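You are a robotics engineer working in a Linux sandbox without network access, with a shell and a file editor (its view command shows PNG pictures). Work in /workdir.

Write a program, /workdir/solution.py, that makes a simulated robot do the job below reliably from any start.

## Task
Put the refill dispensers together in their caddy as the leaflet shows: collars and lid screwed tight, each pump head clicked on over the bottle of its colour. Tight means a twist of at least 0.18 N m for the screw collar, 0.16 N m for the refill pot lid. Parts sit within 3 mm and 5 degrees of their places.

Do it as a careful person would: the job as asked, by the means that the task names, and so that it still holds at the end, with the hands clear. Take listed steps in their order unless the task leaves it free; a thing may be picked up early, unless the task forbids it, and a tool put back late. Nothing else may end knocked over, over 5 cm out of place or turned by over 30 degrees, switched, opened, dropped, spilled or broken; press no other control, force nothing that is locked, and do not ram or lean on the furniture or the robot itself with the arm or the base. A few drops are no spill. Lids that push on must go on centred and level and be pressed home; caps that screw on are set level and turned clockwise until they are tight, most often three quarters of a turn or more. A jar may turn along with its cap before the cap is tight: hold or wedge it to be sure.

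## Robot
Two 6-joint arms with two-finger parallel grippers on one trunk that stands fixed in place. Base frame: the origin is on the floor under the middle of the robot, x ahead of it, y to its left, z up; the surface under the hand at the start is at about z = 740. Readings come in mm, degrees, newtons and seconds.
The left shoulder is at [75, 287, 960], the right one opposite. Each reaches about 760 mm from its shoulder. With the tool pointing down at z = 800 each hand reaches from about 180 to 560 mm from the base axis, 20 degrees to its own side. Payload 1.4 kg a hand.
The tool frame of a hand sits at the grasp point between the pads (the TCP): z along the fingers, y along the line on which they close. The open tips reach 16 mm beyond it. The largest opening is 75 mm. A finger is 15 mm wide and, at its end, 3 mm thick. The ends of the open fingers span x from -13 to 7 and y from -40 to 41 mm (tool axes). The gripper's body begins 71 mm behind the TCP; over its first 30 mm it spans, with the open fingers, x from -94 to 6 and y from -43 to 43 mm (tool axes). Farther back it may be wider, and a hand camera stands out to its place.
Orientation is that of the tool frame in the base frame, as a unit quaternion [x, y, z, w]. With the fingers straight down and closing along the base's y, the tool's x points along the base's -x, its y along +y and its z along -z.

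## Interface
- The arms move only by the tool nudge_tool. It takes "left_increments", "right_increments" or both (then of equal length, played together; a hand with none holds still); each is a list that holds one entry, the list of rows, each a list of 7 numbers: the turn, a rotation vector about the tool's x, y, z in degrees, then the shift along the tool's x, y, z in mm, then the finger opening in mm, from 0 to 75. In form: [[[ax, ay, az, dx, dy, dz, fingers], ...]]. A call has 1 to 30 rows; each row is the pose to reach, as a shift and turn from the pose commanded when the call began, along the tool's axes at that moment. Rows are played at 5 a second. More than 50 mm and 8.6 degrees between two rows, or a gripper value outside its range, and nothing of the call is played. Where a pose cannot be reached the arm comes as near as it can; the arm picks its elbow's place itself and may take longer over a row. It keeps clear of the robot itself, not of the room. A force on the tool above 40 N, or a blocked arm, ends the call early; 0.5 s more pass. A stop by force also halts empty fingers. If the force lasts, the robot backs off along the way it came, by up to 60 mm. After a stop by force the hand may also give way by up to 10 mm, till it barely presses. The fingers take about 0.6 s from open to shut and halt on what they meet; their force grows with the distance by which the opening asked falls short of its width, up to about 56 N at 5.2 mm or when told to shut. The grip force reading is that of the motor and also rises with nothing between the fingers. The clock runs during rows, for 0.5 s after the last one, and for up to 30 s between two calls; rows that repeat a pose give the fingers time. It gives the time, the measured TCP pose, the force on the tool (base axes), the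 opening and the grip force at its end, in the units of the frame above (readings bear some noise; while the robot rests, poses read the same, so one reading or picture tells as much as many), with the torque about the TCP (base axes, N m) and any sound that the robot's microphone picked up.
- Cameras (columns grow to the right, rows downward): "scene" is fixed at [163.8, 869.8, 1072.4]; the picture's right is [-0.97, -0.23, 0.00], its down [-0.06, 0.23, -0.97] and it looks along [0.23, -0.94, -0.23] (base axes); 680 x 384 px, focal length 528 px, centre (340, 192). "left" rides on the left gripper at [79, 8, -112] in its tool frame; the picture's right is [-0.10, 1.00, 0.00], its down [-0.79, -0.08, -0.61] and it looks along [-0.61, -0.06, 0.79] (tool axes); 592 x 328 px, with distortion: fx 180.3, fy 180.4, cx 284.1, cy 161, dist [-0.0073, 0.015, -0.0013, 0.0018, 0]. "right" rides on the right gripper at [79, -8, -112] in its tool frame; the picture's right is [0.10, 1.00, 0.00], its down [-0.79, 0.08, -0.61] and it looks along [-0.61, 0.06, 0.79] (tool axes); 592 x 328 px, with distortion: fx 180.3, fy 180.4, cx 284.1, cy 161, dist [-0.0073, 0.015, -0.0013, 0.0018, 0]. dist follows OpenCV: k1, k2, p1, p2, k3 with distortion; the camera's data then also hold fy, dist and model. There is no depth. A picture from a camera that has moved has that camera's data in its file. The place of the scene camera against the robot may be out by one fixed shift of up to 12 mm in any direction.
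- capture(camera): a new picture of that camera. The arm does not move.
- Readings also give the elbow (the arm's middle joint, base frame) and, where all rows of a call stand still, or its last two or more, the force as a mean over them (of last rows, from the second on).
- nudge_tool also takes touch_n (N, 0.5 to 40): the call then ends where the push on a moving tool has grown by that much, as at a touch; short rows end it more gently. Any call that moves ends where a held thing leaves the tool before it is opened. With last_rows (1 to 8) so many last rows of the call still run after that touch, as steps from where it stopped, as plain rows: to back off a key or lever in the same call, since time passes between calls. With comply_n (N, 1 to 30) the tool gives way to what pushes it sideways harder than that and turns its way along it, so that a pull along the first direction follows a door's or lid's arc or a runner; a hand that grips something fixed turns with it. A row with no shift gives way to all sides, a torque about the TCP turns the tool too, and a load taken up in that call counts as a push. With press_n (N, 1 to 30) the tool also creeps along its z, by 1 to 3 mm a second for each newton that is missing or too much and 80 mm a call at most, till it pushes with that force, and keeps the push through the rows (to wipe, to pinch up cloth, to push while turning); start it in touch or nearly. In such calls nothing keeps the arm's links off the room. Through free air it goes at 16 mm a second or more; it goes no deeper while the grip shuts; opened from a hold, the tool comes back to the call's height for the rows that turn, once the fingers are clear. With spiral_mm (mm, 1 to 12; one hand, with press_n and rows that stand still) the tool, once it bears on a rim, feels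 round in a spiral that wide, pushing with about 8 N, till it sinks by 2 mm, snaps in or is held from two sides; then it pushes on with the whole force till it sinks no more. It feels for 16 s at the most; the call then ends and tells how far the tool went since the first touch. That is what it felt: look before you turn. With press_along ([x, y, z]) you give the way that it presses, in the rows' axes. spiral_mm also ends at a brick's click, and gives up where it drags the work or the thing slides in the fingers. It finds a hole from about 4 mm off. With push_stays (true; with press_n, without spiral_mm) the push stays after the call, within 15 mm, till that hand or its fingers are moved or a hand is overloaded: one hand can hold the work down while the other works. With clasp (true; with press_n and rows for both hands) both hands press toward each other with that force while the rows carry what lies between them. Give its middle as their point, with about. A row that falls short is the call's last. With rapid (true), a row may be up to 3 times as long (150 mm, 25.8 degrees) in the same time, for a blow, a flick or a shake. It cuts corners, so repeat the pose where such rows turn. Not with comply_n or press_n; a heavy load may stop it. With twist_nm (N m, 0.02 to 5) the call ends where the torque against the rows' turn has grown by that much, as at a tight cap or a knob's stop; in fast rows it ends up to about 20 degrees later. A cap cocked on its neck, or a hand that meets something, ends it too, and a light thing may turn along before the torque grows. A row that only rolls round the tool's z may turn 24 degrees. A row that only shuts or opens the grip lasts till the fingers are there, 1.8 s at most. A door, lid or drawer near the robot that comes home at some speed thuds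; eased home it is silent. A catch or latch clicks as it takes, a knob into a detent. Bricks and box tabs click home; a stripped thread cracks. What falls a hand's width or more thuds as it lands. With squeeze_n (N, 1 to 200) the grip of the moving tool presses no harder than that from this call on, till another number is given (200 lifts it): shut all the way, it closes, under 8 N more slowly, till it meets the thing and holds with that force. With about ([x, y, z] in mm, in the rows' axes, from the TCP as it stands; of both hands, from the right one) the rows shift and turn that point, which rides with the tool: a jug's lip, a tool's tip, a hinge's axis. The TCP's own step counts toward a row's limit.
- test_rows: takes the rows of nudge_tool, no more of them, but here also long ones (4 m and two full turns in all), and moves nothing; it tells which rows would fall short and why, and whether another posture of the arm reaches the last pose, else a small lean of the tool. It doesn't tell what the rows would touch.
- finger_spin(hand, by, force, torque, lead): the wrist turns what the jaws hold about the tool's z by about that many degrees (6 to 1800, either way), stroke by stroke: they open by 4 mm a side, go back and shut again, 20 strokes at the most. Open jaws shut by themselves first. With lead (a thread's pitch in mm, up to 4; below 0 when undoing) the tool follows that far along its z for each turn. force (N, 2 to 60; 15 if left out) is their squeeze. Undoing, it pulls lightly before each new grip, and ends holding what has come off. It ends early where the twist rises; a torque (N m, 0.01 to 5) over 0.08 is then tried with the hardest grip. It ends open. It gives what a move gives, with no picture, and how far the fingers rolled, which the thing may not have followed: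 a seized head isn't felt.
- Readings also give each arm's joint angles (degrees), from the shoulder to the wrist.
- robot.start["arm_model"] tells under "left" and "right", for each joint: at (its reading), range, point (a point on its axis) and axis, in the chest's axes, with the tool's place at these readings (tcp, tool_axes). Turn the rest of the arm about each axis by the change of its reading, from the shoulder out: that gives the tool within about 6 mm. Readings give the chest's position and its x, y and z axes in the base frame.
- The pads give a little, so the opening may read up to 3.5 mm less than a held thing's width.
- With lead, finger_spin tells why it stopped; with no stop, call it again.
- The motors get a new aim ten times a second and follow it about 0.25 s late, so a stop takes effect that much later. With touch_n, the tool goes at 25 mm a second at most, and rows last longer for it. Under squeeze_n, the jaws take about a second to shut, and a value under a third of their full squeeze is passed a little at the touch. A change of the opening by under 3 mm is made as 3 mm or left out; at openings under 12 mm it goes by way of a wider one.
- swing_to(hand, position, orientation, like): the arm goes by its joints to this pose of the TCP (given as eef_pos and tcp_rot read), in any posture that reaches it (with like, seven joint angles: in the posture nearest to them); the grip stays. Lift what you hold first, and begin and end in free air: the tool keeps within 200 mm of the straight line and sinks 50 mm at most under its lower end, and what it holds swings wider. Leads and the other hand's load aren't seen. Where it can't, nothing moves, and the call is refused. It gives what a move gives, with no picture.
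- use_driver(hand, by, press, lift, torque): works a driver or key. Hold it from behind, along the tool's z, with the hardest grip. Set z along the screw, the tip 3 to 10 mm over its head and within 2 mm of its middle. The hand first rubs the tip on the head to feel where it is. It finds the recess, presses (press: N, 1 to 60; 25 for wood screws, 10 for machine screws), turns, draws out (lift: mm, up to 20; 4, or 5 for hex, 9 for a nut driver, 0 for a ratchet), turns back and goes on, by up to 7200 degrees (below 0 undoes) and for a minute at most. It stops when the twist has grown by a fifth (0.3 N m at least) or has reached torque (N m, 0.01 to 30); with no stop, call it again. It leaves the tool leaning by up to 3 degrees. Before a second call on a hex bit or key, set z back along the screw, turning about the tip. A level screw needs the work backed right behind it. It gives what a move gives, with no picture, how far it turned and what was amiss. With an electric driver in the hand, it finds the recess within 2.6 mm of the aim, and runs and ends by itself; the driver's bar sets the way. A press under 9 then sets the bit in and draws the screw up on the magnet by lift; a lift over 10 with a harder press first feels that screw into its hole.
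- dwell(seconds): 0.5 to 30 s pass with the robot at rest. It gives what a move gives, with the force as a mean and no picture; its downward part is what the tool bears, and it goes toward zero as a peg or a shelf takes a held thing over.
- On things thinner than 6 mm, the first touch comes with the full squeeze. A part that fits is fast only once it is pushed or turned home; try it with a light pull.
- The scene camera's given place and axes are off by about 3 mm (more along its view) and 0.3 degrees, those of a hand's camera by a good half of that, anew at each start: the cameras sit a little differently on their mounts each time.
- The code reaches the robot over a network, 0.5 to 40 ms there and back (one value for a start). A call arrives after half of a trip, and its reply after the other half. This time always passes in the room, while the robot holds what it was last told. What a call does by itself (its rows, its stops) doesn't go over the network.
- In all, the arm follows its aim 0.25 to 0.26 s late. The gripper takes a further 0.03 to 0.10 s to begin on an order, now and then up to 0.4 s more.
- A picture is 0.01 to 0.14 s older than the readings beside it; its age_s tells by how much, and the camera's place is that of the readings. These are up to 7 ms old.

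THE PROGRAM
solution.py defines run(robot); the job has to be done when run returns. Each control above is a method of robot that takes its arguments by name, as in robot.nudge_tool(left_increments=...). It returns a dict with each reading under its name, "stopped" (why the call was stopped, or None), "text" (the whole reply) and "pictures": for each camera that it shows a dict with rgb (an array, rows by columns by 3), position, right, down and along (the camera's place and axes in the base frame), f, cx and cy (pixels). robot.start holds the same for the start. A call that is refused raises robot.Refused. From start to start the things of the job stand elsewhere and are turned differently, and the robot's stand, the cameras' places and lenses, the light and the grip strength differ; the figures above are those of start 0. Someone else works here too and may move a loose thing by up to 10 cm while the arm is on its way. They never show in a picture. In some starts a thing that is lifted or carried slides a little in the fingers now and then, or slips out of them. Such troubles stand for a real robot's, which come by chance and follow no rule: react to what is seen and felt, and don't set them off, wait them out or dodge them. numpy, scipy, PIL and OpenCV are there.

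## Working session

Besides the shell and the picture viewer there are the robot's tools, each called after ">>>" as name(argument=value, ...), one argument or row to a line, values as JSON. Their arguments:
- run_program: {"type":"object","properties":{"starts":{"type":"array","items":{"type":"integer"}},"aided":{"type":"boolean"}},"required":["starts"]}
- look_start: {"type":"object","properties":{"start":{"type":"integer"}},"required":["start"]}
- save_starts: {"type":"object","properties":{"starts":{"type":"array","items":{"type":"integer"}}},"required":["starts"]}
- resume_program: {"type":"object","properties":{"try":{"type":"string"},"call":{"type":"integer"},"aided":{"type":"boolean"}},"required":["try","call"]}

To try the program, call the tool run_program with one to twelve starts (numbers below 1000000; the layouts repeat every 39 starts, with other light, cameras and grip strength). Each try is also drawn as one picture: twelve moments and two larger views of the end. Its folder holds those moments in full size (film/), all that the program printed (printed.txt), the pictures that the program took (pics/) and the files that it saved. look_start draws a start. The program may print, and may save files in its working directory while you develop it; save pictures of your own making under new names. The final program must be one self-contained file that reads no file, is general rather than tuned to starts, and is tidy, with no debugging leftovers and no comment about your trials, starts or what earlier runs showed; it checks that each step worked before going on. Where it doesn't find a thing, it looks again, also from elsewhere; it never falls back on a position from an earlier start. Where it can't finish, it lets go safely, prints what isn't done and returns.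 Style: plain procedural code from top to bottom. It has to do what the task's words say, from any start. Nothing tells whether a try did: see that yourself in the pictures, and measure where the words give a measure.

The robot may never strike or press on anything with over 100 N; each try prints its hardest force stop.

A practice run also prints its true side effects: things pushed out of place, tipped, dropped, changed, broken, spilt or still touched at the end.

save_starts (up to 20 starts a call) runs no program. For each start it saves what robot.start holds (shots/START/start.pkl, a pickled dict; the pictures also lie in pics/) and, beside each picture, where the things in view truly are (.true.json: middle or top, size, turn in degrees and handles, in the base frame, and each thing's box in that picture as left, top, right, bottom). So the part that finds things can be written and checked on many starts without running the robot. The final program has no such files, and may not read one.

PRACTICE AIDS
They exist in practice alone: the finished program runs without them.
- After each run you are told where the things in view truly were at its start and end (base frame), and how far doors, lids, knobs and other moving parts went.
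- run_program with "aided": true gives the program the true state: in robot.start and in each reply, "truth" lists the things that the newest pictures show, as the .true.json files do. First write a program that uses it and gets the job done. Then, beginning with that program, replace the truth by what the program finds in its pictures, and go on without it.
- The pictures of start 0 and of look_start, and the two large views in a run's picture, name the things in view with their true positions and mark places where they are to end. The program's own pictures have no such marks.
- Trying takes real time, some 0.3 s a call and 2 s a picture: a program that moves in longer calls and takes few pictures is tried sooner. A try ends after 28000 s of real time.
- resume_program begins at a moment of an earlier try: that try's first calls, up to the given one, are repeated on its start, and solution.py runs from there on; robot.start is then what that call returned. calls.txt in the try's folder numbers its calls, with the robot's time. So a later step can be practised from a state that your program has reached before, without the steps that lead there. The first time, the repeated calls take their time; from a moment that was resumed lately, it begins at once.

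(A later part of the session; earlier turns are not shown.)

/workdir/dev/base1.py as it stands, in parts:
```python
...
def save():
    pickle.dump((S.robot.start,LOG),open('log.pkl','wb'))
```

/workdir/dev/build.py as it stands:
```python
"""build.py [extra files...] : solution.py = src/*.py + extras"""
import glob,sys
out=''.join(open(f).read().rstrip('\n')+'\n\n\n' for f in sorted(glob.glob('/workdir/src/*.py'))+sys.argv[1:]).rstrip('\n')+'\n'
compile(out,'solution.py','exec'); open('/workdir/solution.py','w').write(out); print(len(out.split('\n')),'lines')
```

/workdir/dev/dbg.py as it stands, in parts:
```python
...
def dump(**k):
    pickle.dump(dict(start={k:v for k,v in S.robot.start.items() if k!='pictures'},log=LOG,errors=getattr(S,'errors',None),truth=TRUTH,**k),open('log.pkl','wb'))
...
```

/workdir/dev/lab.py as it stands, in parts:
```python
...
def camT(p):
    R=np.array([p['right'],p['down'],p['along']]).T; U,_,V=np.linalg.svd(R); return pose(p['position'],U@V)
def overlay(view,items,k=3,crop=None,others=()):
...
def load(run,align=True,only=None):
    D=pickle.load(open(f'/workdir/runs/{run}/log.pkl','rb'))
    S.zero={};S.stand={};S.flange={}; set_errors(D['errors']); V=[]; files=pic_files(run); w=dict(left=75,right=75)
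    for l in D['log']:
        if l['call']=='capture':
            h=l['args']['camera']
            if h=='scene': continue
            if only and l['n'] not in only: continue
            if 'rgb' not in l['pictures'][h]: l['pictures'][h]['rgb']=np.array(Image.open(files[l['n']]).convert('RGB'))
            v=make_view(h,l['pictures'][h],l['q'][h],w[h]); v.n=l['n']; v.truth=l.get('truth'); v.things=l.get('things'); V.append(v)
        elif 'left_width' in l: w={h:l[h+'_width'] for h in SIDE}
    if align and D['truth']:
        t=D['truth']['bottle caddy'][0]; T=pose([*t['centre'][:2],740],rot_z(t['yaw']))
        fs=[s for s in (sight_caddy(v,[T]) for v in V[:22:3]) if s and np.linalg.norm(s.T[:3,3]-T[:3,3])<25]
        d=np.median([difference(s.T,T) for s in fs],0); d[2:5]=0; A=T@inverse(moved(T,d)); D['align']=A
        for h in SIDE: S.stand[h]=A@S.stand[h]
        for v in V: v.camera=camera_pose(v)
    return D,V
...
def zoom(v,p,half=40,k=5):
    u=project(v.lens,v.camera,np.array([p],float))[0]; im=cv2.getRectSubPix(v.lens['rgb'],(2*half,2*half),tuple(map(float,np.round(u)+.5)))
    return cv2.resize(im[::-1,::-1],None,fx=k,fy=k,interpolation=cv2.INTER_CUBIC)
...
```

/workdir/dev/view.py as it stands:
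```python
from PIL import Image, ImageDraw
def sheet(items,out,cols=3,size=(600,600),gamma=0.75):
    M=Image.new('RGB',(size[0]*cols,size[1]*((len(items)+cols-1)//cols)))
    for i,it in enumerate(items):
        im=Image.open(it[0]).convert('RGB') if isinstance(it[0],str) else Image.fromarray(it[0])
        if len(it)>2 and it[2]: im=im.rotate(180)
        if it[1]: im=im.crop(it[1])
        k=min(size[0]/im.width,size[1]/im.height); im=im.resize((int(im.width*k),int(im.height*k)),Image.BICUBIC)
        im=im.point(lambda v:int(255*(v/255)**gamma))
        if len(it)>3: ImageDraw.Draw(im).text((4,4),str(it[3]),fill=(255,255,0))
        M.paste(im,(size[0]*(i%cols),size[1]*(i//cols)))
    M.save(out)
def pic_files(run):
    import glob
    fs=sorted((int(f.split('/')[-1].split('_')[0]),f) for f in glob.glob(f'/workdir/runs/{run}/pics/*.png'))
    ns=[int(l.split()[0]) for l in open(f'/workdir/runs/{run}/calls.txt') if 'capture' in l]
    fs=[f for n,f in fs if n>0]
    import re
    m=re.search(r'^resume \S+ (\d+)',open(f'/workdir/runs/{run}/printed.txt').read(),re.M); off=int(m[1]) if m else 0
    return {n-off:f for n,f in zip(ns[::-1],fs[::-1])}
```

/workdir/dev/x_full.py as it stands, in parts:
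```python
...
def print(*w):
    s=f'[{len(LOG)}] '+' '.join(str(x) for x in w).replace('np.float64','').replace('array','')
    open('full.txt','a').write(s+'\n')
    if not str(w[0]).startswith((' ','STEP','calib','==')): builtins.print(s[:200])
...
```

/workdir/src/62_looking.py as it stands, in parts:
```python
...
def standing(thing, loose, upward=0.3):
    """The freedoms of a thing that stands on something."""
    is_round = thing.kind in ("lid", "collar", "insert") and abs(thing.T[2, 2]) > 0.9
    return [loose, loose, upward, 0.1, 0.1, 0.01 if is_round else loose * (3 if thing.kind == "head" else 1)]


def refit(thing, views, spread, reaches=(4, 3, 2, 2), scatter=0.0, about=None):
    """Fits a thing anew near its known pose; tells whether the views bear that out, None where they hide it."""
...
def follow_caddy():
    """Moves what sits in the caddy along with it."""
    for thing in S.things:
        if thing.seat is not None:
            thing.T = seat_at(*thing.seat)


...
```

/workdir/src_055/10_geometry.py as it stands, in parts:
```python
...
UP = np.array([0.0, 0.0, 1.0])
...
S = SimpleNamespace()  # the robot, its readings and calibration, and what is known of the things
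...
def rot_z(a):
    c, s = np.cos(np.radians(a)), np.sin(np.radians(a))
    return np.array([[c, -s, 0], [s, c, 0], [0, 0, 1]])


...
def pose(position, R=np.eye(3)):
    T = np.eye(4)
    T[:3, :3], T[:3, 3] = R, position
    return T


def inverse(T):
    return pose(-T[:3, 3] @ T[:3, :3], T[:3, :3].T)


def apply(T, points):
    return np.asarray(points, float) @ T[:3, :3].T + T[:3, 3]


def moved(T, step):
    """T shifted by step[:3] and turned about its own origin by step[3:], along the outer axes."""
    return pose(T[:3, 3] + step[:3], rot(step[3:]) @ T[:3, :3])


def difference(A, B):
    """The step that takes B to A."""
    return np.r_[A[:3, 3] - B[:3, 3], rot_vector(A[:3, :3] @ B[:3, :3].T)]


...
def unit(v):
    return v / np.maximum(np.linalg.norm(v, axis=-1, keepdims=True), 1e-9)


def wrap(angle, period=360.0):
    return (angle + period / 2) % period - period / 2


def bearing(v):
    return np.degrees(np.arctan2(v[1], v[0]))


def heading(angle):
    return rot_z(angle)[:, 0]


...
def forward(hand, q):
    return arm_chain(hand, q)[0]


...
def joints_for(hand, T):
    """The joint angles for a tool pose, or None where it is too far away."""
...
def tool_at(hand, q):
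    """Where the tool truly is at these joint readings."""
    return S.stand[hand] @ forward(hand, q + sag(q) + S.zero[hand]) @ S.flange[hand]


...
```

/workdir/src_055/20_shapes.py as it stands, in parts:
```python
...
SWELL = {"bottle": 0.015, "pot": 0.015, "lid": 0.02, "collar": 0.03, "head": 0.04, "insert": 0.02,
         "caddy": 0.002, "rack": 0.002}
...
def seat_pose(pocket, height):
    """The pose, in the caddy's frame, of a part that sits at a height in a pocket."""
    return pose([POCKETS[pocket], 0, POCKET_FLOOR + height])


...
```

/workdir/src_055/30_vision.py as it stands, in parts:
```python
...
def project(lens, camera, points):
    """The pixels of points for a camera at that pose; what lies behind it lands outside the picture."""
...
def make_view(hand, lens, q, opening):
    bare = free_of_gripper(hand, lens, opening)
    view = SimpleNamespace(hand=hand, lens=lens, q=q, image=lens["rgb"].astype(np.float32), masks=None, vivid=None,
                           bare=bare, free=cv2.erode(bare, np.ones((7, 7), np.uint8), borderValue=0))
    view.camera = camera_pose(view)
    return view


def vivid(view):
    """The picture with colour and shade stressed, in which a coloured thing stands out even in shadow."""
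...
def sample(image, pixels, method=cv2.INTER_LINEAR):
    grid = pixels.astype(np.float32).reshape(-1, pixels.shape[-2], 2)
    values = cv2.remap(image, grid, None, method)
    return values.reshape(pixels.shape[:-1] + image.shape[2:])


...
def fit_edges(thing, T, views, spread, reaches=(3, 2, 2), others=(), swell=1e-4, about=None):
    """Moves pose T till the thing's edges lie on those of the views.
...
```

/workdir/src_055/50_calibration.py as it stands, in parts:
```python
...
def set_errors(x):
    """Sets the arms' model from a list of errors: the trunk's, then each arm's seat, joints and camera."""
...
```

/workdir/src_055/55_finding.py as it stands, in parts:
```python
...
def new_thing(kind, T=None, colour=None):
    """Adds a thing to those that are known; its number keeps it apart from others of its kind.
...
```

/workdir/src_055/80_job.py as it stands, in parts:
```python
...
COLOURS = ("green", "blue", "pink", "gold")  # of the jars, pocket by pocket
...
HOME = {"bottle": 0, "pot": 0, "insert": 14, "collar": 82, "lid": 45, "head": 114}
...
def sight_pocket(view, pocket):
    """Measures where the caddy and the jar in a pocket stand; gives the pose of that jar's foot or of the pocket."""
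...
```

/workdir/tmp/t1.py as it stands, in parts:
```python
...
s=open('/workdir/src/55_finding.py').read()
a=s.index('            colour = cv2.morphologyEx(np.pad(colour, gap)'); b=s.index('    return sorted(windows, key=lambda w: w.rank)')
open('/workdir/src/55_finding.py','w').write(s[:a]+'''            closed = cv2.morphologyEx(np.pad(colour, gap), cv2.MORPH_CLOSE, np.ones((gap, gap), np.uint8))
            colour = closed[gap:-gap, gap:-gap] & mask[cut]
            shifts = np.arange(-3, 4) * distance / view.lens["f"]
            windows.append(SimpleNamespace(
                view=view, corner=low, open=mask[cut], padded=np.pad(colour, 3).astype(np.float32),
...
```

```bash
cd /workdir && cat dev/dbg.py | head -70; cat dev/x_full.py; python3 dev/build.py dev/dbg.py dev/x_full.py
```

```text
import pickle, time, builtins, traceback
LOG=[]; TRUTH={}
class Spy:
    def __init__(s,robot): s.r=robot; s.start=robot.start; s.Refused=robot.Refused; s.note(robot.start)
    def note(s,r):
        for t in r.get('truth',[]) or []:
            k=t['name']
            if k in('pump insert','screw collar','pump head'):
                TRUTH[k]=[u for u in TRUTH.get(k,[]) if np.linalg.norm(np.subtract(u['centre'],t['centre']))>15]+[t]
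            else: TRUTH[k]=[t]
    def __getattr__(s,name):
        def f(**k):
            r=getattr(s.r,name)(**k); s.note(r)
            LOG.append(dict(call=name,args=k,**{a:({c:{u:v for u,v in p.items() if u!='rgb'} for c,p in b.items()} if a=='pictures' else b) for a,b in r.items()},things=[(t.number,t.kind,t.colour,None if t.T is None else t.T.copy(),t.held,t.seat) for t in S.things if t.kind in RESTS] if name=='capture' else None,q={h:S.q[h]+S.slack[h] for h in S.q},opening=dict(S.opening),n=len(LOG)+1)); return r
        return f
def dump(**k):
    pickle.dump(dict(start={k:v for k,v in S.robot.start.items() if k!='pictures'},log=LOG,errors=getattr(S,'errors',None),truth=TRUTH,**k),open('log.pkl','wb'))
def truth_pose(t):
    return pose([t['centre'][0],t['centre'][1],t['foot_top_z'][0]],rot_z(t['yaw']))
np.set_printoptions(precision=2, suppress=True, linewidth=200)
def checkpoint(tag=''):
    n=len(LOG)+getattr(S,'calls0',0); d={k:v for k,v in vars(S).items() if k not in('robot','reading')}; d['calls0']=n
    pickle.dump(d,open(f'state_{n}.pkl','wb')); print('== checkpoint',n,tag,round(time.process_time()))
def restore(robot,run,n):
    begin(Spy(robot)); vars(S).update(pickle.load(open(f'/workdir/runs/{run}/state_{n}.pkl','rb')))
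    global NUMBERS; NUMBERS=itertools.count(1000)
def resync(robot):
    S.slack={h:np.zeros(6) for h in SIDE}; S.q={}; take(robot.start)
    for h in SIDE:
        S.opening[h]=75.0 if width(h)>70 else float(width(h)); aim_here(h)
def true_of(key,near):
    ts=[t for t in LOG[-1].get('truth') or [] if key in t['name']]
    t=min(ts,key=lambda t:np.linalg.norm(np.subtract(t['centre'][:2],near[:2])),default=None)
    return None if t is None else (t['centre'],t['yaw'],t['tilt'])
import builtins, traceback
_lines=[]
def print(*w):
    s=f'[{len(LOG)}] '+' '.join(str(x) for x in w).replace('np.float64','').replace('array','')
    open('full.txt','a').write(s+'\n')
    if not str(w[0]).startswith((' ','STEP','calib','==')): builtins.print(s[:200])
def note(*w):
    if w[0]=='STEP': checkpoint(w[1])
    print(*w)
    if w[0] in('  refit','  load','  shut','  seat') and LOG[-1].get('truth'):
        pass
_run=run
def run(robot):
    try: _run(Spy(robot))
    except Exception: print('CRASH',traceback.format_exc()[-900:]); builtins.print(traceback.format_exc()[-700:])
    finally: dump(things=S.things)
TROUBLES=(Mishap,)
_set_errors=set_errors
def set_errors(x):
    S.errors=x; _set_errors(x)
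2414 lines
```

>>> run_program(
  starts=[78039,78031,78038,78017],
  aided=true,
)

```text
start 78039: the program ran to its end; ended at 1557 s after 831 calls; force stops 0; side effects: none; picture: runs/058_start78039/film.png
truly, at the start (base frame, mm): bottle caddy middle [355.0, 92.0, 755.0], turned 122.0 degrees; cleanser dispenser middle [424.0, 272.0, 796.0], turned -136.0 degrees; pump insert middle [412.0, -140.0, 812.0], turned -86.0 degrees; toner dispenser middle [410.0, 415.0, 795.0], turned -90.0 degrees; pump insert middle [417.0, -210.0, 812.0], turned -86.0 degrees; lotion dispenser middle [518.0, 269.0, 787.0], turned -94.0 degrees; pump insert middle [421.0, -279.0, 812.0], turned -86.0 degrees; refill pot middle [299.0, 331.0, 776.0], turned -112.0 degrees; screw collar middle [342.0, -145.0, 756.0], turned -86.0 degrees; pump head middle [351.0, -293.0, 757.0], turned -136.0 degrees; screw collar middle [526.0, -304.0, 748.0], turned -88.0 degrees; pump head middle [347.0, -232.0, 757.0], turned 159.0 degrees; screw collar middle [513.0, -156.0, 748.0], turned -93.0 degrees; pump head middle [246.0, -131.0, 757.0], turned -86.0 degrees; refill pot lid middle [430.0, 351.0, 756.0], turned -168.0 degrees; pump board middle [352.0, -214.0, 789.0], turned -86.0 degrees
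truly, at the end (base frame, mm): bottle caddy middle [320.0, 60.0, 755.0], turned 90.0 degrees; cleanser dispenser middle [321.0, -33.0, 795.0], turned -91.0 degrees; pump insert middle [321.0, -33.0, 816.0], turned -94.0 degrees; toner dispenser middle [320.0, 29.0, 795.0], turned 180.0 degrees; pump insert middle [321.0, 29.0, 816.0], turned -95.0 degrees; lotion dispenser middle [320.0, 91.0, 795.0], turned 179.0 degrees; pump insert middle [320.0, 92.0, 816.0], turned -74.0 degrees; refill pot middle [320.0, 153.0, 776.0], turned -91.0 degrees; screw collar middle [321.0, -33.0, 838.0], turned 93.0 degrees; pump head middle [330.0, -33.0, 871.0], turned 92.0 degrees; screw collar middle [320.0, 91.0, 838.0], turned -122.0 degrees; pump head middle [329.0, 29.0, 871.0], turned 89.0 degrees; screw collar middle [320.0, 29.0, 838.0], turned 137.0 degrees; pump head middle [329.0, 92.0, 871.0], turned 90.0 degrees; refill pot lid middle [320.0, 153.0, 801.0], turned 55.0 degrees; bottle board middle [365.0, 350.0, 745.0], turned -90.0 degrees
[88] the gold pot into its pocket: it is not where it was
[831] All done.

start 78031: the program ran to its end; ended at 1690 s after 876 calls; force stops 0; side effects: none; picture: runs/058_start78031/film.png
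truly, at the start (base frame, mm): bottle caddy middle [404.0, 190.0, 755.0], turned 159.0 degrees; cleanser dispenser middle [394.0, 441.0, 795.0], turned 106.0 degrees; pump insert middle [480.0, -85.0, 812.0], turned -90.0 degrees; toner dispenser middle [460.0, 465.0, 795.0], turned -90.0 degrees; pump insert middle [480.0, -155.0, 812.0], turned -90.0 degrees; lotion dispenser middle [485.0, 366.0, 795.0], turned -69.0 degrees; pump insert middle [480.0, -225.0, 812.0], turned -90.0 degrees; refill pot middle [575.0, 396.0, 768.0], turned 133.0 degrees; screw collar middle [410.0, -85.0, 756.0], turned -90.0 degrees; pump head middle [347.0, -155.0, 757.0], turned -90.0 degrees; screw collar middle [334.0, -247.0, 756.0], turned 66.0 degrees; pump head middle [567.0, -231.0, 749.0], turned -139.0 degrees; screw collar middle [566.0, -128.0, 748.0], turned 13.0 degrees; pump head middle [520.0, -282.0, 749.0], turned -98.0 degrees; refill pot lid middle [382.0, 329.0, 756.0], turned -120.0 degrees; bottle board middle [415.0, 400.0, 745.0], turned -90.0 degrees
truly, at the end (base frame, mm): bottle caddy middle [297.0, 109.0, 755.0], turned 90.0 degrees; cleanser dispenser middle [296.0, 16.0, 795.0], turned 89.0 degrees; toner dispenser middle [297.0, 78.0, 795.0], turned 179.0 degrees; lotion dispenser middle [296.0, 140.0, 795.0], turned -90.0 degrees; pump insert middle [296.0, 16.0, 816.0], turned -93.0 degrees; refill pot middle [297.0, 202.0, 776.0], turned 178.0 degrees; screw collar middle [297.0, 78.0, 838.0], turned -57.0 degrees; pump head middle [304.0, 16.0, 871.0], turned 90.0 degrees; screw collar middle [296.0, 16.0, 838.0], turned 108.0 degrees; pump head middle [305.0, 78.0, 871.0], turned 93.0 degrees; screw collar middle [296.0, 140.0, 838.0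], turned -98.0 degrees; pump head middle [304.0, 140.0, 871.0], turned 89.0 degrees; refill pot lid middle [297.0, 202.0, 801.0], turned 60.0 degrees; bottle board middle [415.0, 400.0, 745.0], turned -90.0 degrees; pump board middle [415.0, -155.0, 789.0], turned -90.0 degrees; pyjama shorts middle [606.0, -416.0, 774.0], its own corners (two of the hem, then the upper outer ends) [[616.0, -371.0, 741.0], [487.0, -380.0, 741.0], [488.0, -484.0, 745.0], [636.0, -510.0, 742.0]], the middle of its top edge [530.0, -437.0, 741.0], 18% lying open
[876] All done.

start 78038: the program ran to its end; ended at 1533 s after 796 calls; force stops 0; side effects: none; picture: runs/058_start78038/film.png
truly, at the start (base frame, mm): bottle caddy middle [396.0, 31.0, 755.0], turned 114.0 degrees; cleanser dispenser middle [441.0, 259.0, 795.0], turned 43.0 degrees; pump insert middle [468.0, -173.0, 812.0], turned -93.0 degrees; toner dispenser middle [464.0, 345.0, 795.0], turned 97.0 degrees; pump insert middle [465.0, -243.0, 812.0], turned -93.0 degrees; lotion dispenser middle [545.0, 190.0, 787.0], turned -165.0 degrees; pump insert middle [462.0, -313.0, 812.0], turned -93.0 degrees; refill pot middle [370.0, 340.0, 776.0], turned -90.0 degrees; screw collar middle [406.0, -148.0, 756.0], turned -134.0 degrees; pump head middle [560.0, -225.0, 749.0], turned -111.0 degrees; screw collar middle [356.0, -265.0, 756.0], turned -143.0 degrees; pump head middle [328.0, -307.0, 757.0], turned -93.0 degrees; screw collar middle [577.0, -293.0, 748.0], turned 167.0 degrees; pump head middle [351.0, -161.0, 757.0], turned -10.0 degrees; refill pot lid middle [370.0, 260.0, 756.0], turned -90.0 degrees; bottle board middle [415.0, 300.0, 745.0], turned -90.0 degrees
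truly, at the end (base frame, mm): bottle caddy middle [317.0, 25.0, 755.0], turned 89.0 degrees; cleanser dispenser middle [315.0, -68.0, 795.0], turned 89.0 degrees; pump insert middle [318.0, 57.0, 816.0], turned -81.0 degrees; toner dispenser middle [317.0, -6.0, 795.0], turned -2.0 degrees; pump insert middle [317.0, -6.0, 816.0], turned -95.0 degrees; lotion dispenser middle [318.0, 56.0, 795.0], turned 87.0 degrees; pump insert middle [315.0, -67.0, 816.0], turned -74.0 degrees; refill pot middle [319.0, 118.0, 776.0], turned 178.0 degrees; screw collar middle [317.0, -6.0, 838.0], turned 81.0 degrees; pump head middle [324.0, -68.0, 871.0], turned 89.0 degrees; screw collar middle [315.0, -68.0, 838.0], turned 128.0 degrees; pump head middle [325.0, -6.0, 871.0], turned 89.0 degrees; screw collar middle [318.0, 56.0, 838.0], turned 113.0 degrees; pump head middle [326.0, 56.0, 871.0], turned 88.0 degrees; refill pot lid middle [319.0, 118.0, 801.0], turned 143.0 degrees; bottle board middle [415.0, 300.0, 745.0], turned -90.0 degrees
[796] All done.

start 78017: the program ran to its end; ended at 1677 s after 857 calls; force stops 0; side effects: none; picture: runs/058_start78017/film.png
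truly, at the start (base frame, mm): bottle caddy middle [445.0, -93.0, 755.0], turned -93.0 degrees; cleanser dispenser middle [510.0, 135.0, 795.0], turned -90.0 degrees; pump insert middle [530.0, -285.0, 812.0], turned -90.0 degrees; toner dispenser middle [510.0, 265.0, 795.0], turned -90.0 degrees; pump insert middle [530.0, -355.0, 812.0], turned -90.0 degrees; lotion dispenser middle [501.0, 189.0, 795.0], turned 5.0 degrees; pump insert middle [530.0, -425.0, 812.0], turned -90.0 degrees; refill pot middle [618.0, 143.0, 768.0], turned -145.0 degrees; screw collar middle [590.0, -486.0, 748.0], turned 2.0 degrees; pump head middle [450.0, -371.0, 757.0], turned 116.0 degrees; screw collar middle [610.0, -376.0, 748.0], turned -154.0 degrees; pump head middle [392.0, -410.0, 757.0], turned -152.0 degrees; screw collar middle [460.0, -425.0, 756.0], turned -90.0 degrees; pump head middle [382.0, -323.0, 757.0], turned 178.0 degrees; refill pot lid middle [410.0, 168.0, 756.0], turned 54.0 degrees; pump board middle [465.0, -355.0, 789.0], turned -90.0 degrees
truly, at the end (base frame, mm): bottle caddy middle [319.0, -48.0, 755.0], turned 77.0 degrees; cleanser dispenser middle [299.0, -139.0, 795.0], turned -13.0 degrees; pump insert middle [298.0, -139.0, 816.0], turned -83.0 degrees; toner dispenser middle [312.0, -78.0, 795.0], turned 167.0 degrees; pump insert middle [311.0, -78.0, 816.0], turned -66.0 degrees; lotion dispenser middle [326.0, -18.0, 795.0], turned -102.0 degrees; pump insert middle [325.0, -18.0, 816.0], turned -71.0 degrees; refill pot middle [339.0, 43.0, 776.0], turned 166.0 degrees; screw collar middle [312.0, -78.0, 838.0], turned -16.0 degrees; pump head middle [307.0, -141.0, 871.0], turned 78.0 degrees; screw collar middle [326.0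, -18.0, 838.0], turned 168.0 degrees; pump head middle [320.0, -80.0, 871.0], turned 77.0 degrees; screw collar middle [299.0, -139.0, 838.0], turned -12.0 degrees; pump head middle [334.0, -20.0, 871.0], turned 79.0 degrees; refill pot lid middle [339.0, 43.0, 801.0], turned -85.0 degrees; pump board middle [465.0, -355.0, 789.0], turned -90.0 degrees
[359] a collar on the green bottle: it is not where it was
[857] All done.
```

```bash
cd /workdir && export OMP_NUM_THREADS=1 OPENBLAS_NUM_THREADS=1; python3 tmp/e.py 058_start78031 | grep -i "insert"; sed -n '/^def mount_of/,/^def vivid/p' src/30_vision.py; sed -n '/^def new_thing/,/^def hulls/p' src/55_finding.py; sed -n '/^def follow_caddy/,/^def likely_caddies/p;/^def viewpoint/,/^def standing/p' src/62_looking.py; grep -n "^HOME\|^REST\|^POCKETS" src/*.py; sed -n 120,122p src/20_shapes.py; ls -t tmp/*.py | head -12 | tr '\n' ' '; ls -d runs/0[345]*/log.pkl | sed 's/_start.*//' | uniq -c | tr '\n' ' '
```

```text
   (0, 'pump insert') [ 0.  1. 68.] (177.0, 0, 876)
   (1, 'pump insert') [-1.  0. 68.] (175.0, 0, 876)
   (2, 'pump insert') [ 1.  1. 68.] (-171.0, 0, 876)
def mount_of(hand):
    s = SIDE[hand]
    right, along = unit(np.array([-0.0975 * s, 0.9952, 0])), unit(np.array([-0.6094, -0.0599 * s, 0.7906]))
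    down = unit(np.cross(along, right))
    return pose([79.0, 7.7 * s, -112.3], np.c_[np.cross(down, along), down, along])


MOUNT = {hand: mount_of(hand) for hand in SIDE}


def camera_pose(view):
    return tool_at(view.hand, view.q) @ MOUNT[view.hand]


def project(lens, camera, points):
    """The pixels of points for a camera at that pose; what lies behind it lands outside the picture."""
    local = (points - camera[:3, 3]) @ camera[:3, :3]
    depth = np.maximum(local[..., 2], 1.0)
    x, y = local[..., 0] / depth, local[..., 1] / depth
    r2 = np.minimum(x * x + y * y, 5.0)
    k1, k2, p1, p2 = lens["dist"][:4]
    gain = 1 + r2 * (k1 + k2 * r2)
    u = x * gain + 2 * p1 * x * y + p2 * (r2 + 2 * x * x)
    v = y * gain + 2 * p2 * x * y + p1 * (r2 + 2 * y * y)
    return np.stack([lens["f"] * u + lens["cx"], lens["fy"] * v + lens["cy"]], -1) - 0.5


def free_of_gripper(hand, lens, opening):
    """The part of a hand's picture that its own gripper leaves free."""
    mask = np.full(lens["rgb"].shape[:2], 255, np.uint8)
    s, half = SIDE[hand], opening / 2
    pieces = [*finger_corners(1, opening), *finger_corners(-1, opening),
              np.array(list(itertools.product((-90, 4), (-44, 44), (-72, -100)))),
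              np.array(list(itertools.product((-75, -14), (-32, 32), (-100, -150)))),
              np.array(list(itertools.product((-26, 5), (s * (half - 31), s * (half + 20)), (-59, -72))))]
    for corners in pieces:
        pixels = project(lens, MOUNT[hand], corners)
        cv2.fillConvexPoly(mask, cv2.convexHull(np.round(pixels).astype(np.int32)), 0)
    return mask


def make_view(hand, lens, q, opening):
    bare = free_of_gripper(hand, lens, opening)
    view = SimpleNamespace(hand=hand, lens=lens, q=q, image=lens["rgb"].astype(np.float32), masks=None, vivid=None,
                           bare=bare, free=cv2.erode(bare, np.ones((7, 7), np.uint8), borderValue=0))
    view.camera = camera_pose(view)
    return view


def vivid(view):
def new_thing(kind, T=None, colour=None):
    """Adds a thing to those that are known; its number keeps it apart from others of its kind.

    held is its pose in the tool that carries it, and seat its pocket and height once it is in the caddy.
    """
    thing = SimpleNamespace(number=len(S.things), kind=kind, T=T, colour=colour, held=None, match=1.0, seat=None)
    S.things.append(thing)
    return thing


def things_of(*kinds):
    return [thing for thing in S.things if thing.kind in kinds and thing.T is not None]


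@functools.lru_cache(None)
def hulls(kind):
def viewpoint(target, distance, skip=(), direction=None):
    """The best hand and pose for a picture of a point, if asked from a direction; and how bad they are."""
    best = np.inf, None, None
    blinds = [thing for thing in things_of("rack", *RESTS) if thing not in skip]
    hands = [hand for hand in SIDE if S.holding[hand] is None]
    choices = itertools.product(hands, (0, -35, 35, -70, 70), (12, 25, 0, 38, 50), (19, 7), (0, 35, 70))
    for hand, yaw, pitch, lean, extra in choices:
        R = tool_axes(bearing(target - shoulder(hand)) + yaw, pitch)
        ray = R @ rot_y(-lean) @ UP
        eye = target - (distance + extra) * ray
        cost = 0.5 * (hand != S.working) + (extra / 40) ** 2 + 4 * (pitch > 40)
        cost += (yaw / 90) ** 2 + ((pitch + lean - 30) / 25) ** 2 if direction is None else 12 * (1 + ray @ direction)
        T = pose(eye - R @ MOUNT[hand][:3, 3], R)
        if cost < best[0] and (cost := cost + stance_cost(hand, T, 75, 0, wanted=35)) < best[0]:
            best = min(best, (cost + 8 * hidden_share(eye, target, blinds), hand, T), key=lambda option: option[0])
    return best


def look_at(target, distance, skip=(), direction=None):
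    _, hand, T = viewpoint(target, distance, skip, direction)
    if hand is None:
        raise Mishap("no hand can get a view of the place")
    travel(hand, T, 75)
    return look(hand)


def slant(angle):
    """The direction of a camera that looks down at a slant, from the robot's side or by an angle beside it."""
    return unit(UP - 0.6 * heading(angle))


def standing(thing, loose, upward=0.3):
def follow_caddy():
    """Moves what sits in the caddy along with it."""
    for thing in S.things:
        if thing.seat is not None:
            thing.T = seat_at(*thing.seat)


def seat_at(pocket, height):
    return S.caddy.T @ seat_pose(pocket, height)


def likely_caddies(views):
src/20_shapes.py:12:POCKETS = (-93.0, -31.0, 31.0, 93.0)
src/55_finding.py:7:RESTS = {"bottle": [np.eye(3), LYING], "pot": [np.eye(3), LYING, rot_x(180)],
src/80_job.py:6:REST = {"bottle": 0, "pot": 0, "insert": 14, "collar": 88, "lid": 50, "head": 119}
src/80_job.py:7:HOME = {"bottle": 0, "pot": 0, "insert": 14, "collar": 82, "lid": 45, "head": 114}
    "head": np.vstack([cap(9, 18, 2.5, 3.2, 1.8), frame(3, 8.5, 11.5, 1.6, cy=-17.5, face=-1, crease=False),
                       frame(3, 8.5, 16, 1.6, cy=-17.5, crease=False)]),
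    "insert": np.vstack([flanks(2, 0, 58, 7), flanks(6.5, 62, 80, 3),
tmp/top.py tmp/z.py tmp/g.py tmp/f.py tmp/t3.py tmp/nul.py tmp/ny2.py tmp/ny.py tmp/t2.py tmp/t1.py tmp/lb.py tmp/fn.py       1 runs/034       1 runs/035       1 runs/036      12 runs/037      12 runs/038      12 runs/039      12 runs/041       1 runs/042       1 runs/043       1 runs/044       1 runs/045       1 runs/046       1 runs/047       1 runs/048      10 runs/049      12 runs/050      12 runs/051      12 runs/052      12 runs/055       4 runs/058 
```

```bash
cd /workdir && export OMP_NUM_THREADS=1 OPENBLAS_NUM_THREADS=1; cat tmp/ny2.py | head -30; cat > tmp/r39.py <<'E'
exec(open('/workdir/dev/lab.py').read())
note=lambda *w:None
D=pickle.load(open('/workdir/runs/058_start78039/log.pkl','rb'))
S.zero={};S.stand={};S.flange={}; set_errors(D['errors'])
p0=[l for l in D['log'] if l['call']=='capture' and l['args']['camera']=='right'][5]
def view_of(n,opening,hand='right'):
    f=f'/workdir/runs/057_start78039/pics/{n:03d}_{hand}'
    j=json.load(open(f+'.json')); j['rgb']=np.array(Image.open(f+'.png').convert('RGB'))
    Tt=camT(j)@inverse(inverse(forward(hand,p0['q'][hand]))@camT(p0['pictures'][hand]))
    q=joints_for(hand,Tt)
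    return make_view(hand,j,q,opening)
C=[t for t in D['things'] if t.kind=='caddy'][0].T
def scene(heads):
    S.things=[]; S.caddy=new_thing('caddy',C.copy()); S.rack=None
    for k in range(4):
        for kind in (('bottle','insert','collar')+('head',)*(k<heads) if k<3 else ('pot',)):
            t=new_thing(kind,None,COLOURS[k]); t.seat=k,HOME[kind]
    follow_caddy()
if __name__=='__main__':
  it=[]
  for n,op,heads in ((807,35,2),(840,35,3),(825,18,2)):
    v=view_of(n,op); scene(heads); print(refit(S.caddy,[v],standing(S.caddy,6),(6,4,3,2,2),6),S.caddy.match)
    sight_pocket(v,1); h=[t for t in S.things if t.kind=='head' and t.seat[0]==1][0]; seat=h.T
    others=[t for t in S.things if t is not h and t.kind!='caddy' or t is S.caddy]
    for y in range(-32,41,8):
        f=fit_edges(h,moved(seat,[0,0,0,0,0,y]),[v],[0.5,0.5,3,1,1,6],(4,3,2,2),others,SWELL['head'])
        print(n,y,f.count,round(f.match,2),difference(f.T,seat))
    refit(h,[v],[0.5,0.5,3,1,1,6]); print('  ->',h.match,difference(h.T,seat))
    it.append((overlay(v,[(h,h.T)],8,15,S.things),None,False,str(n)))
  sheet(it,'/workdir/tmp/a.png',3,(400,480),.8)
E
python3 tmp/r39.py
```

```text
import pickle,glob,re,sys,numpy as np
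wrap=lambda a:(a+180)%360-180
n_all=0; ch=[]
for d in sorted(glob.glob('/workdir/runs/0[345]*')):
    if int(d.split('/')[-1][:3])<39: continue
    try: L=pickle.load(open(d+'/log.pkl','rb'))['log']; txt=open(d+'/full.txt').read()
    except Exception: continue
    if not any(l.get('truth') for l in L[:30]): continue
    steps=[(int(a),b) for a,b in re.findall(r'\[(\d+)\] STEP (.*)',txt)]
    for (a,b),(n,_) in zip(steps,steps[1:]):
        if 'head' not in b: continue
        k=['green','blue','pink'].index(b.split()[1]); seq=[]
        for l in L[n-1:]:
            tr=l.get('truth') or []
            if l['call']!='capture': continue
            c=[t for t in tr if 'caddy' in t['name']]; bo=[t for t in tr if t['name'].startswith(['clean','toner','lotion'][k])]
            if not c or not bo: continue
            h=[t for t in tr if t['name']=='pump head' and np.hypot(*np.subtract(t['centre'][:2],bo[0]['centre'][:2]))<14 and t['centre'][2]>860]
            if h: seq.append((l['n'],wrap(h[0]['yaw']-c[0]['yaw'])))
        if len(seq)>1:
            n_all+=1; ch.append(seq[-1][1]-seq[0][1])
            if abs(ch[-1])>1: print(d.split('/')[-1],k,seq[0],[s for s,p in zip(seq[1:],seq) if s[1]!=p[1]])
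print(n_all,np.unique(ch,return_counts=True))
True 0.708938150335102
807 -32 71 0.64 [ -0.12   0.39   2.    -0.08  -0.26 -34.63]
807 -24 70 0.64 [ -0.05   0.25   2.06  -0.12  -0.44 -14.99]
807 -16 71 0.68 [ -0.09   0.33   1.93  -0.2   -0.34 -14.01]
807 -8 69 0.68 [ -0.08   0.31   1.95  -0.06  -0.17 -12.22]
807 0 70 0.69 [-0.08  0.28  1.9  -0.21 -0.29 -2.29]
807 8 69 0.68 [-0.08  0.3   1.89 -0.11 -0.08 -1.06]
807 16 69 0.9 [-0.07  0.27  1.8  -0.33  0.33 18.14]
807 24 69 0.89 [-0.07  0.26  1.79 -0.26  0.41 18.37]
807 32 69 0.69 [-0.03  0.2   1.95 -0.33 -0.21 37.24]
807 40 70 0.7 [-0.03  0.19  1.93 -0.27 -0.2  37.14]
  -> 0.6921508935276204 [-0.08  0.28  1.9  -0.21 -0.29 -2.29]
True 0.6201015031095315
840 -32 72 0.79 [  0.09  -0.05   2.68   0.16  -0.28 -30.75]
840 -24 72 0.75 [  0.05  -0.04   2.68   0.18  -0.21 -20.79]
840 -16 72 0.74 [  0.05  -0.05   2.72   0.22  -0.25 -20.5 ]
840 -8 72 0.7 [ 0.02  0.02  2.09  0.07 -0.17  1.32]
840 0 72 0.75 [ 0.04  0.04  1.99  0.04 -0.17  6.14]
840 8 72 0.77 [-0.02  0.07  1.71 -0.06 -0.18 14.87]
840 16 72 0.78 [-0.02  0.07  1.8   0.05 -0.31 17.16]
840 24 72 0.8 [-0.    0.06  1.82  0.1  -0.38 17.34]
840 32 71 0.74 [-0.03  0.14  1.28 -0.12 -0.5  31.74]
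840 40 71 0.72 [-0.1   0.23  0.82 -0.26 -0.45 43.09]
  -> 0.771757246851591 [-0.02  0.07  1.71 -0.06 -0.18 14.87]
True 0.6793573660351875
825 -32 73 0.82 [  0.13   0.15   0.35   0.33   0.22 -30.34]
825 -24 71 0.83 [  0.13   0.16   0.16   0.29   0.36 -23.25]
825 -16 71 0.85 [  0.14   0.16   0.17   0.36   0.31 -23.01]
825 -8 72 0.76 [ 0.14  0.2  -0.13  0.32  0.36 -8.57]
825 0 71 0.79 [ 0.14  0.23 -0.39  0.26  0.28 -0.34]
825 8 72 0.73 [ 0.17  0.21 -0.33  0.26  0.11  0.42]
825 16 72 0.79 [ 0.06  0.28 -0.71  0.38 -0.14 17.67]
825 24 72 0.79 [ 0.07  0.28 -0.71  0.41 -0.18 17.73]
825 32 71 0.71 [-0.01  0.37 -1.03  0.36  0.12 32.14]
825 40 70 0.74 [-0.13  0.46 -1.24  0.22  0.31 44.02]
  -> 0.785304951626 [ 0.14  0.23 -0.39  0.26  0.28 -0.34]
```

```bash
cd /workdir && export OMP_NUM_THREADS=1 OPENBLAS_NUM_THREADS=1; cat > tmp/nz_data.py <<'E'
"""caches views of seated heads: first view after release (+ a few later ones)"""
exec(open('/workdir/dev/lab.py').read())
note=lambda *w:None
part=int(sys.argv[1]); out=[]
runs=[d.split('/')[-2] for d in sorted(glob.glob('/workdir/runs/0*/log.pkl')) if int(d.split('/')[-2][:3])>=39][part::2]
for run in runs:
    try: D=pickle.load(open(f'/workdir/runs/{run}/log.pkl','rb'))
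    except Exception: continue
    if D['errors'] is None: continue
    want={}; first=set()
    for l in D['log']:
        if l['call']!='capture' or not l.get('things') or l['args']['camera']=='scene': continue
        for t in l['things']:
            if t[1]=='head' and t[5] and t[4] is None:
                is_first=t[0] not in first; first.add(t[0]); want.setdefault(l['n'],[]).append((t[0],is_first))
    if not want: continue
    try: D,V=load(run,False,list(want))
    except Exception as e: print(run,e); continue
    last={}
    for v in V:
        for number,is_first in want[v.n]:
            S.things=[SimpleNamespace(number=t[0],kind=t[1],colour=t[2],T=t[3] if t[4] is None else tool_at(v.hand,v.q)@t[4],held=t[4],seat=t[5],match=1) for t in v.things if t[3] is not None]
            S.rack=None; cs=[t for t in S.things if t.kind=='caddy']
            h=[t for t in S.things if t.number==number][0]
            if not cs:
                S.caddy=new_thing('caddy',h.T@inverse(seat_pose(*h.seat)))
            else: S.caddy=cs[0]
            px=project(v.lens,v.camera,h.T[None,:3,3])[0]; dist=np.linalg.norm(h.T[:3,3]-v.camera[:3,3])
            if not is_first and (dist>240 or dist<100 or not(40<px[0]<550 and 40<px[1]<290) or np.linalg.norm(last.get(number,0)-v.camera[:3,3])<40): continue
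            last[number]=v.camera[:3,3]
            follow_caddy()
            try: sight_pocket(v,h.seat[0])
            except Mishap: continue
            seat=h.T
            ok=refit(h,[v],[0.5,0.5,3,1,1,6]); fit=h.T; m=h.match; h.T=seat
            truth=None
            if v.truth:
                c=[t for t in v.truth if 'caddy' in t['name']]; bo=[t for t in v.truth if t['name'].startswith(['clean','toner','lotion'][h.seat[0]])]
                hh=[t for t in v.truth if c and bo and t['name']=='pump head' and np.hypot(*np.subtract(t['centre'][:2],bo[0]['centre'][:2]))<14 and t['centre'][2]>860]
                if hh: truth=wrap(hh[0]['yaw']-c[0]['yaw'])
            lens={k:x for k,x in v.lens.items()}
            out.append(dict(run=run,n=v.n,first=is_first,hand=v.hand,lens=lens,camera=v.camera,bare=np.packbits(v.bare>0),things=S.things,number=number,ok=ok,fit=fit,match=m,truth=truth))
pickle.dump(out,open(f'/workdir/cache/nz_{part}.pkl','wb')); print(len(out))
E
(timeout 560 python3 tmp/nz_data.py 0 & timeout 560 python3 tmp/nz_data.py 1; wait) 2>&1 | tail; ls -la cache/nz_*; df -h /workdir | tail -1
```

```text
466
549
-rw-r--r-- 1 agent agent 221090920 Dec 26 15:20 cache/nz_0.pkl
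-rw-r--r-- 1 agent agent 255464830 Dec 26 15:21 cache/nz_1.pkl
/dev/vda        252G   14G   68G  17% /
```

```bash
cd /workdir && export OMP_NUM_THREADS=1 OPENBLAS_NUM_THREADS=1; cat > tmp/nz_lib.py <<'E'
exec(open('/workdir/dev/lab.py').read())
note=lambda *w:None
def items():
    for part in (0,1):
        for d in pickle.load(open(f'/workdir/cache/nz_{part}.pkl','rb')):
            bare=np.unpackbits(d['bare'])[:328*592].reshape(328,592)*np.uint8(255)
            v=SimpleNamespace(hand=d['hand'],lens=d['lens'],image=d['lens']['rgb'].astype(np.float32),masks=None,vivid=None,bare=bare,free=cv2.erode(bare,np.ones((7,7),np.uint8),borderValue=0),camera=d['camera'])
            S.things=d['things']; S.rack=None; S.caddy=[t for t in S.things if t.kind=='caddy'][0]
            yield d,v,[t for t in S.things if t.number==d['number']][0]
def direction(v,T):
    e=apply(inverse(T),v.camera[:3,3])-[0,0,14]
    return abs(wrap(bearing(e)-90)),np.degrees(np.arcsin(unit(e)[2])),np.linalg.norm(e)
def profile(v,T,shade,sig,radii=np.arange(15,24.1,1.0)):
    turns=np.arange(-180,180,2.0)
    spokes=np.array([heading(t-90) for t in turns])[:,None]*radii[:,None]+14*UP
    top=np.array([heading(t)*r for t in range(0,360,45) for r in (2,5)])+17*UP
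    im=vivid(v)*[1,1,1,shade]
    own=np.median(sample(im,project(v.lens,v.camera,apply(T,top))),0)
    px=project(v.lens,v.camera,apply(T,spokes))
    alike=np.exp(-(np.linalg.norm(sample(im,px)-own,axis=2)/sig)**2)
    p=alike.mean(1)
    return turns,p
E
cat > tmp/nz1.py <<'E'
exec(open('/workdir/tmp/nz_lib.py').read())
R=[]
P=[(0,15),(0,25),(0,35),(0.15,25),(0.3,25),(0.3,35)]
for d,v,h in items():
    T=d['fit']@pose([0,0,0],rot_z(-difference(d['fit'],h.T)[5])) if d['ok'] else h.T
    row=[d['first'],*direction(v,T),d['truth'] or 0,h.seat[0],difference(d['fit'],h.T)[5],d['match'] if d['ok'] else 0]
    for shade,sig in P:
        t,p=profile(v,T,shade,sig); s=p-np.maximum(np.roll(p,11),np.roll(p,-11)); s=np.convolve(np.r_[s[-2:],s,s[:2]],np.ones(5)/5,'valid')
        k=np.where(abs(t)<=60,s,-9).argmax(); row+=[t[k],s[k]]
    R.append(row)
R=np.array(R); np.save('/workdir/cache/nz1.npy',R)
print(len(R),R[:,0].sum())
for name,m in (('first',R[:,0]==1),('behind',(R[:,1]<50)&(R[:,2]<62)),('side',(R[:,1]>=50)&(R[:,1]<120)&(R[:,2]<62)),('front',(R[:,1]>=120)&(R[:,2]<62)),('above',R[:,2]>=62)):
    print(name,m.sum())
    for i,p in enumerate(P):
        e=abs(R[m,8+2*i]-R[m,4]); s=R[m,9+2*i]
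        print('  ',p,[(th,int((s>th).sum()),int(((s>th)&(e>7)).sum())) for th in (-9,0.2,0.3,0.4,0.5)])
E
python3 tmp/nz1.py
```

```text
1015 225.0
first 225
   (0, 15) [(-9, 225, 3), (0.2, 210, 2), (0.3, 202, 2), (0.4, 191, 2), (0.5, 171, 2)]
   (0, 25) [(-9, 225, 4), (0.2, 223, 3), (0.3, 223, 3), (0.4, 213, 3), (0.5, 201, 3)]
   (0, 35) [(-9, 225, 4), (0.2, 223, 3), (0.3, 220, 3), (0.4, 216, 3), (0.5, 209, 2)]
   (0.15, 25) [(-9, 225, 4), (0.2, 224, 3), (0.3, 222, 3), (0.4, 212, 3), (0.5, 201, 3)]
   (0.3, 25) [(-9, 225, 3), (0.2, 224, 2), (0.3, 222, 2), (0.4, 211, 2), (0.5, 200, 2)]
   (0.3, 35) [(-9, 225, 4), (0.2, 223, 3), (0.3, 221, 3), (0.4, 217, 3), (0.5, 207, 2)]
behind 312
   (0, 15) [(-9, 312, 10), (0.2, 301, 1), (0.3, 297, 1), (0.4, 290, 1), (0.5, 283, 1)]
   (0, 25) [(-9, 312, 10), (0.2, 302, 2), (0.3, 297, 1), (0.4, 294, 1), (0.5, 285, 1)]
   (0, 35) [(-9, 312, 11), (0.2, 297, 2), (0.3, 291, 1), (0.4, 274, 1), (0.5, 256, 1)]
   (0.15, 25) [(-9, 312, 10), (0.2, 301, 1), (0.3, 298, 1), (0.4, 294, 1), (0.5, 292, 1)]
   (0.3, 25) [(-9, 312, 12), (0.2, 301, 3), (0.3, 299, 2), (0.4, 294, 1), (0.5, 291, 1)]
   (0.3, 35) [(-9, 312, 12), (0.2, 297, 1), (0.3, 294, 1), (0.4, 292, 1), (0.5, 278, 1)]
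side 237
   (0, 15) [(-9, 237, 81), (0.2, 200, 47), (0.3, 191, 40), (0.4, 175, 30), (0.5, 157, 18)]
   (0, 25) [(-9, 237, 74), (0.2, 188, 32), (0.3, 166, 14), (0.4, 147, 10), (0.5, 128, 3)]
   (0, 35) [(-9, 237, 73), (0.2, 166, 14), (0.3, 142, 7), (0.4, 121, 1), (0.5, 98, 1)]
   (0.15, 25) [(-9, 237, 81), (0.2, 193, 42), (0.3, 174, 26), (0.4, 152, 14), (0.5, 134, 5)]
   (0.3, 25) [(-9, 237, 93), (0.2, 201, 59), (0.3, 188, 47), (0.4, 169, 35), (0.5, 156, 26)]
   (0.3, 35) [(-9, 237, 89), (0.2, 189, 44), (0.3, 165, 26), (0.4, 146, 13), (0.5, 122, 1)]
front 211
   (0, 15) [(-9, 211, 24), (0.2, 210, 23), (0.3, 202, 16), (0.4, 192, 12), (0.5, 180, 3)]
   (0, 25) [(-9, 211, 27), (0.2, 208, 25), (0.3, 202, 21), (0.4, 186, 6), (0.5, 176, 1)]
   (0, 35) [(-9, 211, 28), (0.2, 205, 24), (0.3, 199, 21), (0.4, 178, 6), (0.5, 157, 2)]
   (0.15, 25) [(-9, 211, 24), (0.2, 209, 22), (0.3, 202, 18), (0.4, 187, 5), (0.5, 178, 1)]
   (0.3, 25) [(-9, 211, 18), (0.2, 208, 15), (0.3, 204, 11), (0.4, 192, 5), (0.5, 183, 1)]
   (0.3, 35) [(-9, 211, 19), (0.2, 209, 17), (0.3, 204, 14), (0.4, 184, 3), (0.5, 169, 1)]
above 255
   (0, 15) [(-9, 255, 3), (0.2, 242, 2), (0.3, 235, 2), (0.4, 225, 1), (0.5, 208, 1)]
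   (0, 25) [(-9, 255, 3), (0.2, 253, 2), (0.3, 253, 2), (0.4, 244, 2), (0.5, 233, 2)]
   (0, 35) [(-9, 255, 3), (0.2, 253, 2), (0.3, 250, 2), (0.4, 245, 2), (0.5, 238, 1)]
   (0.15, 25) [(-9, 255, 3), (0.2, 254, 2), (0.3, 252, 2), (0.4, 243, 2), (0.5, 233, 2)]
   (0.3, 25) [(-9, 255, 2), (0.2, 254, 1), (0.3, 252, 1), (0.4, 242, 1), (0.5, 231, 1)]
   (0.3, 35) [(-9, 255, 3), (0.2, 253, 2), (0.3, 251, 2), (0.4, 247, 2), (0.5, 237, 1)]
```

```bash
cd /workdir && export OMP_NUM_THREADS=1 OPENBLAS_NUM_THREADS=1; cat > tmp/nz2.py <<'E'
exec(open('/workdir/tmp/nz_lib.py').read())
R=np.load('/workdir/cache/nz1.npy'); it=[]
for r,(d,v,h) in zip(R,items()):
    t,s=r[12:14]
    if abs(t-r[4])>7 and s>0.45 or r[0] and (s<0.4 or abs(r[6]-r[4])>4):
        print(d['run'],d['n'],d['first'],r[1:8].round(1),t,round(s,2))
        it.append((zoom(v,apply(h.T,[0,-5,10]),36,3),None,False,f"{d['run'][:3]}_{d['run'][9:]} {d['n']}"))
sheet(it,'/workdir/tmp/a.png',6,(216,216),.8)
m=(R[:,13]>0.5); e=R[m,12]-R[m,4]; print(np.percentile(abs(e),[50,90,95,99]))
E
python3 tmp/nz2.py
```

```text
041_start43 742 True [175.2  76.5 191.7   0.    2.    0.    0. ] 40.0 0.16
051_start80 705 True [161.1  70.5 179.4   0.    2.    1.7   0.8] 10.0 0.47
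052_start107 717 True [163.2  76.  185.3   0.    2.   -2.4   0.7] -4.0 0.25
052_start92 672 True [171.2  75.7 170.9   0.    2.   -0.8   0.8] 0.0 0.38
055_start78010 607 True [167.2  82.2 174.9   0.    0.   -0.4   0.8] 0.0 0.31
055_start78014 796 True [168.   75.3 170.6   0.    2.   -0.4   0.8] 2.0 0.29
058_start78031 770 True [175.6  77.6 170.2  -1.    2.   -0.7   0.7] -2.0 0.33
058_start78039 703 True [163.8  81.7 179.9   0.    2.    0.5   0.9] -2.0 0.15
039_start68 695 True [176.1  81.7 185.3   1.    2.    1.1   0.9] 2.0 0.25
051_start85 910 False [ 53.   26.5 189.6   0.    0.    8.    0.8] 8.0 0.58
051_start85 1017 False [127.8  36.7 145.8   0.    1.   -0.3   0.7] -8.0 0.52
051_start87 682 True [158.9  68.9 169.8   0.    2.   -0.2   0.9] 8.0 0.61
052_start100 671 True [ 28.   49.9 167.    0.    2.   10.9   0.9] 12.0 0.59
052_start100 714 False [126.8  36.2 148.2   0.    1.    0.4   0.8] -8.0 0.52
052_start109 739 True [170.   74.4 169.9   0.    2.   -0.9   0.9] 2.0 0.38
[1. 3. 4. 6.]
```

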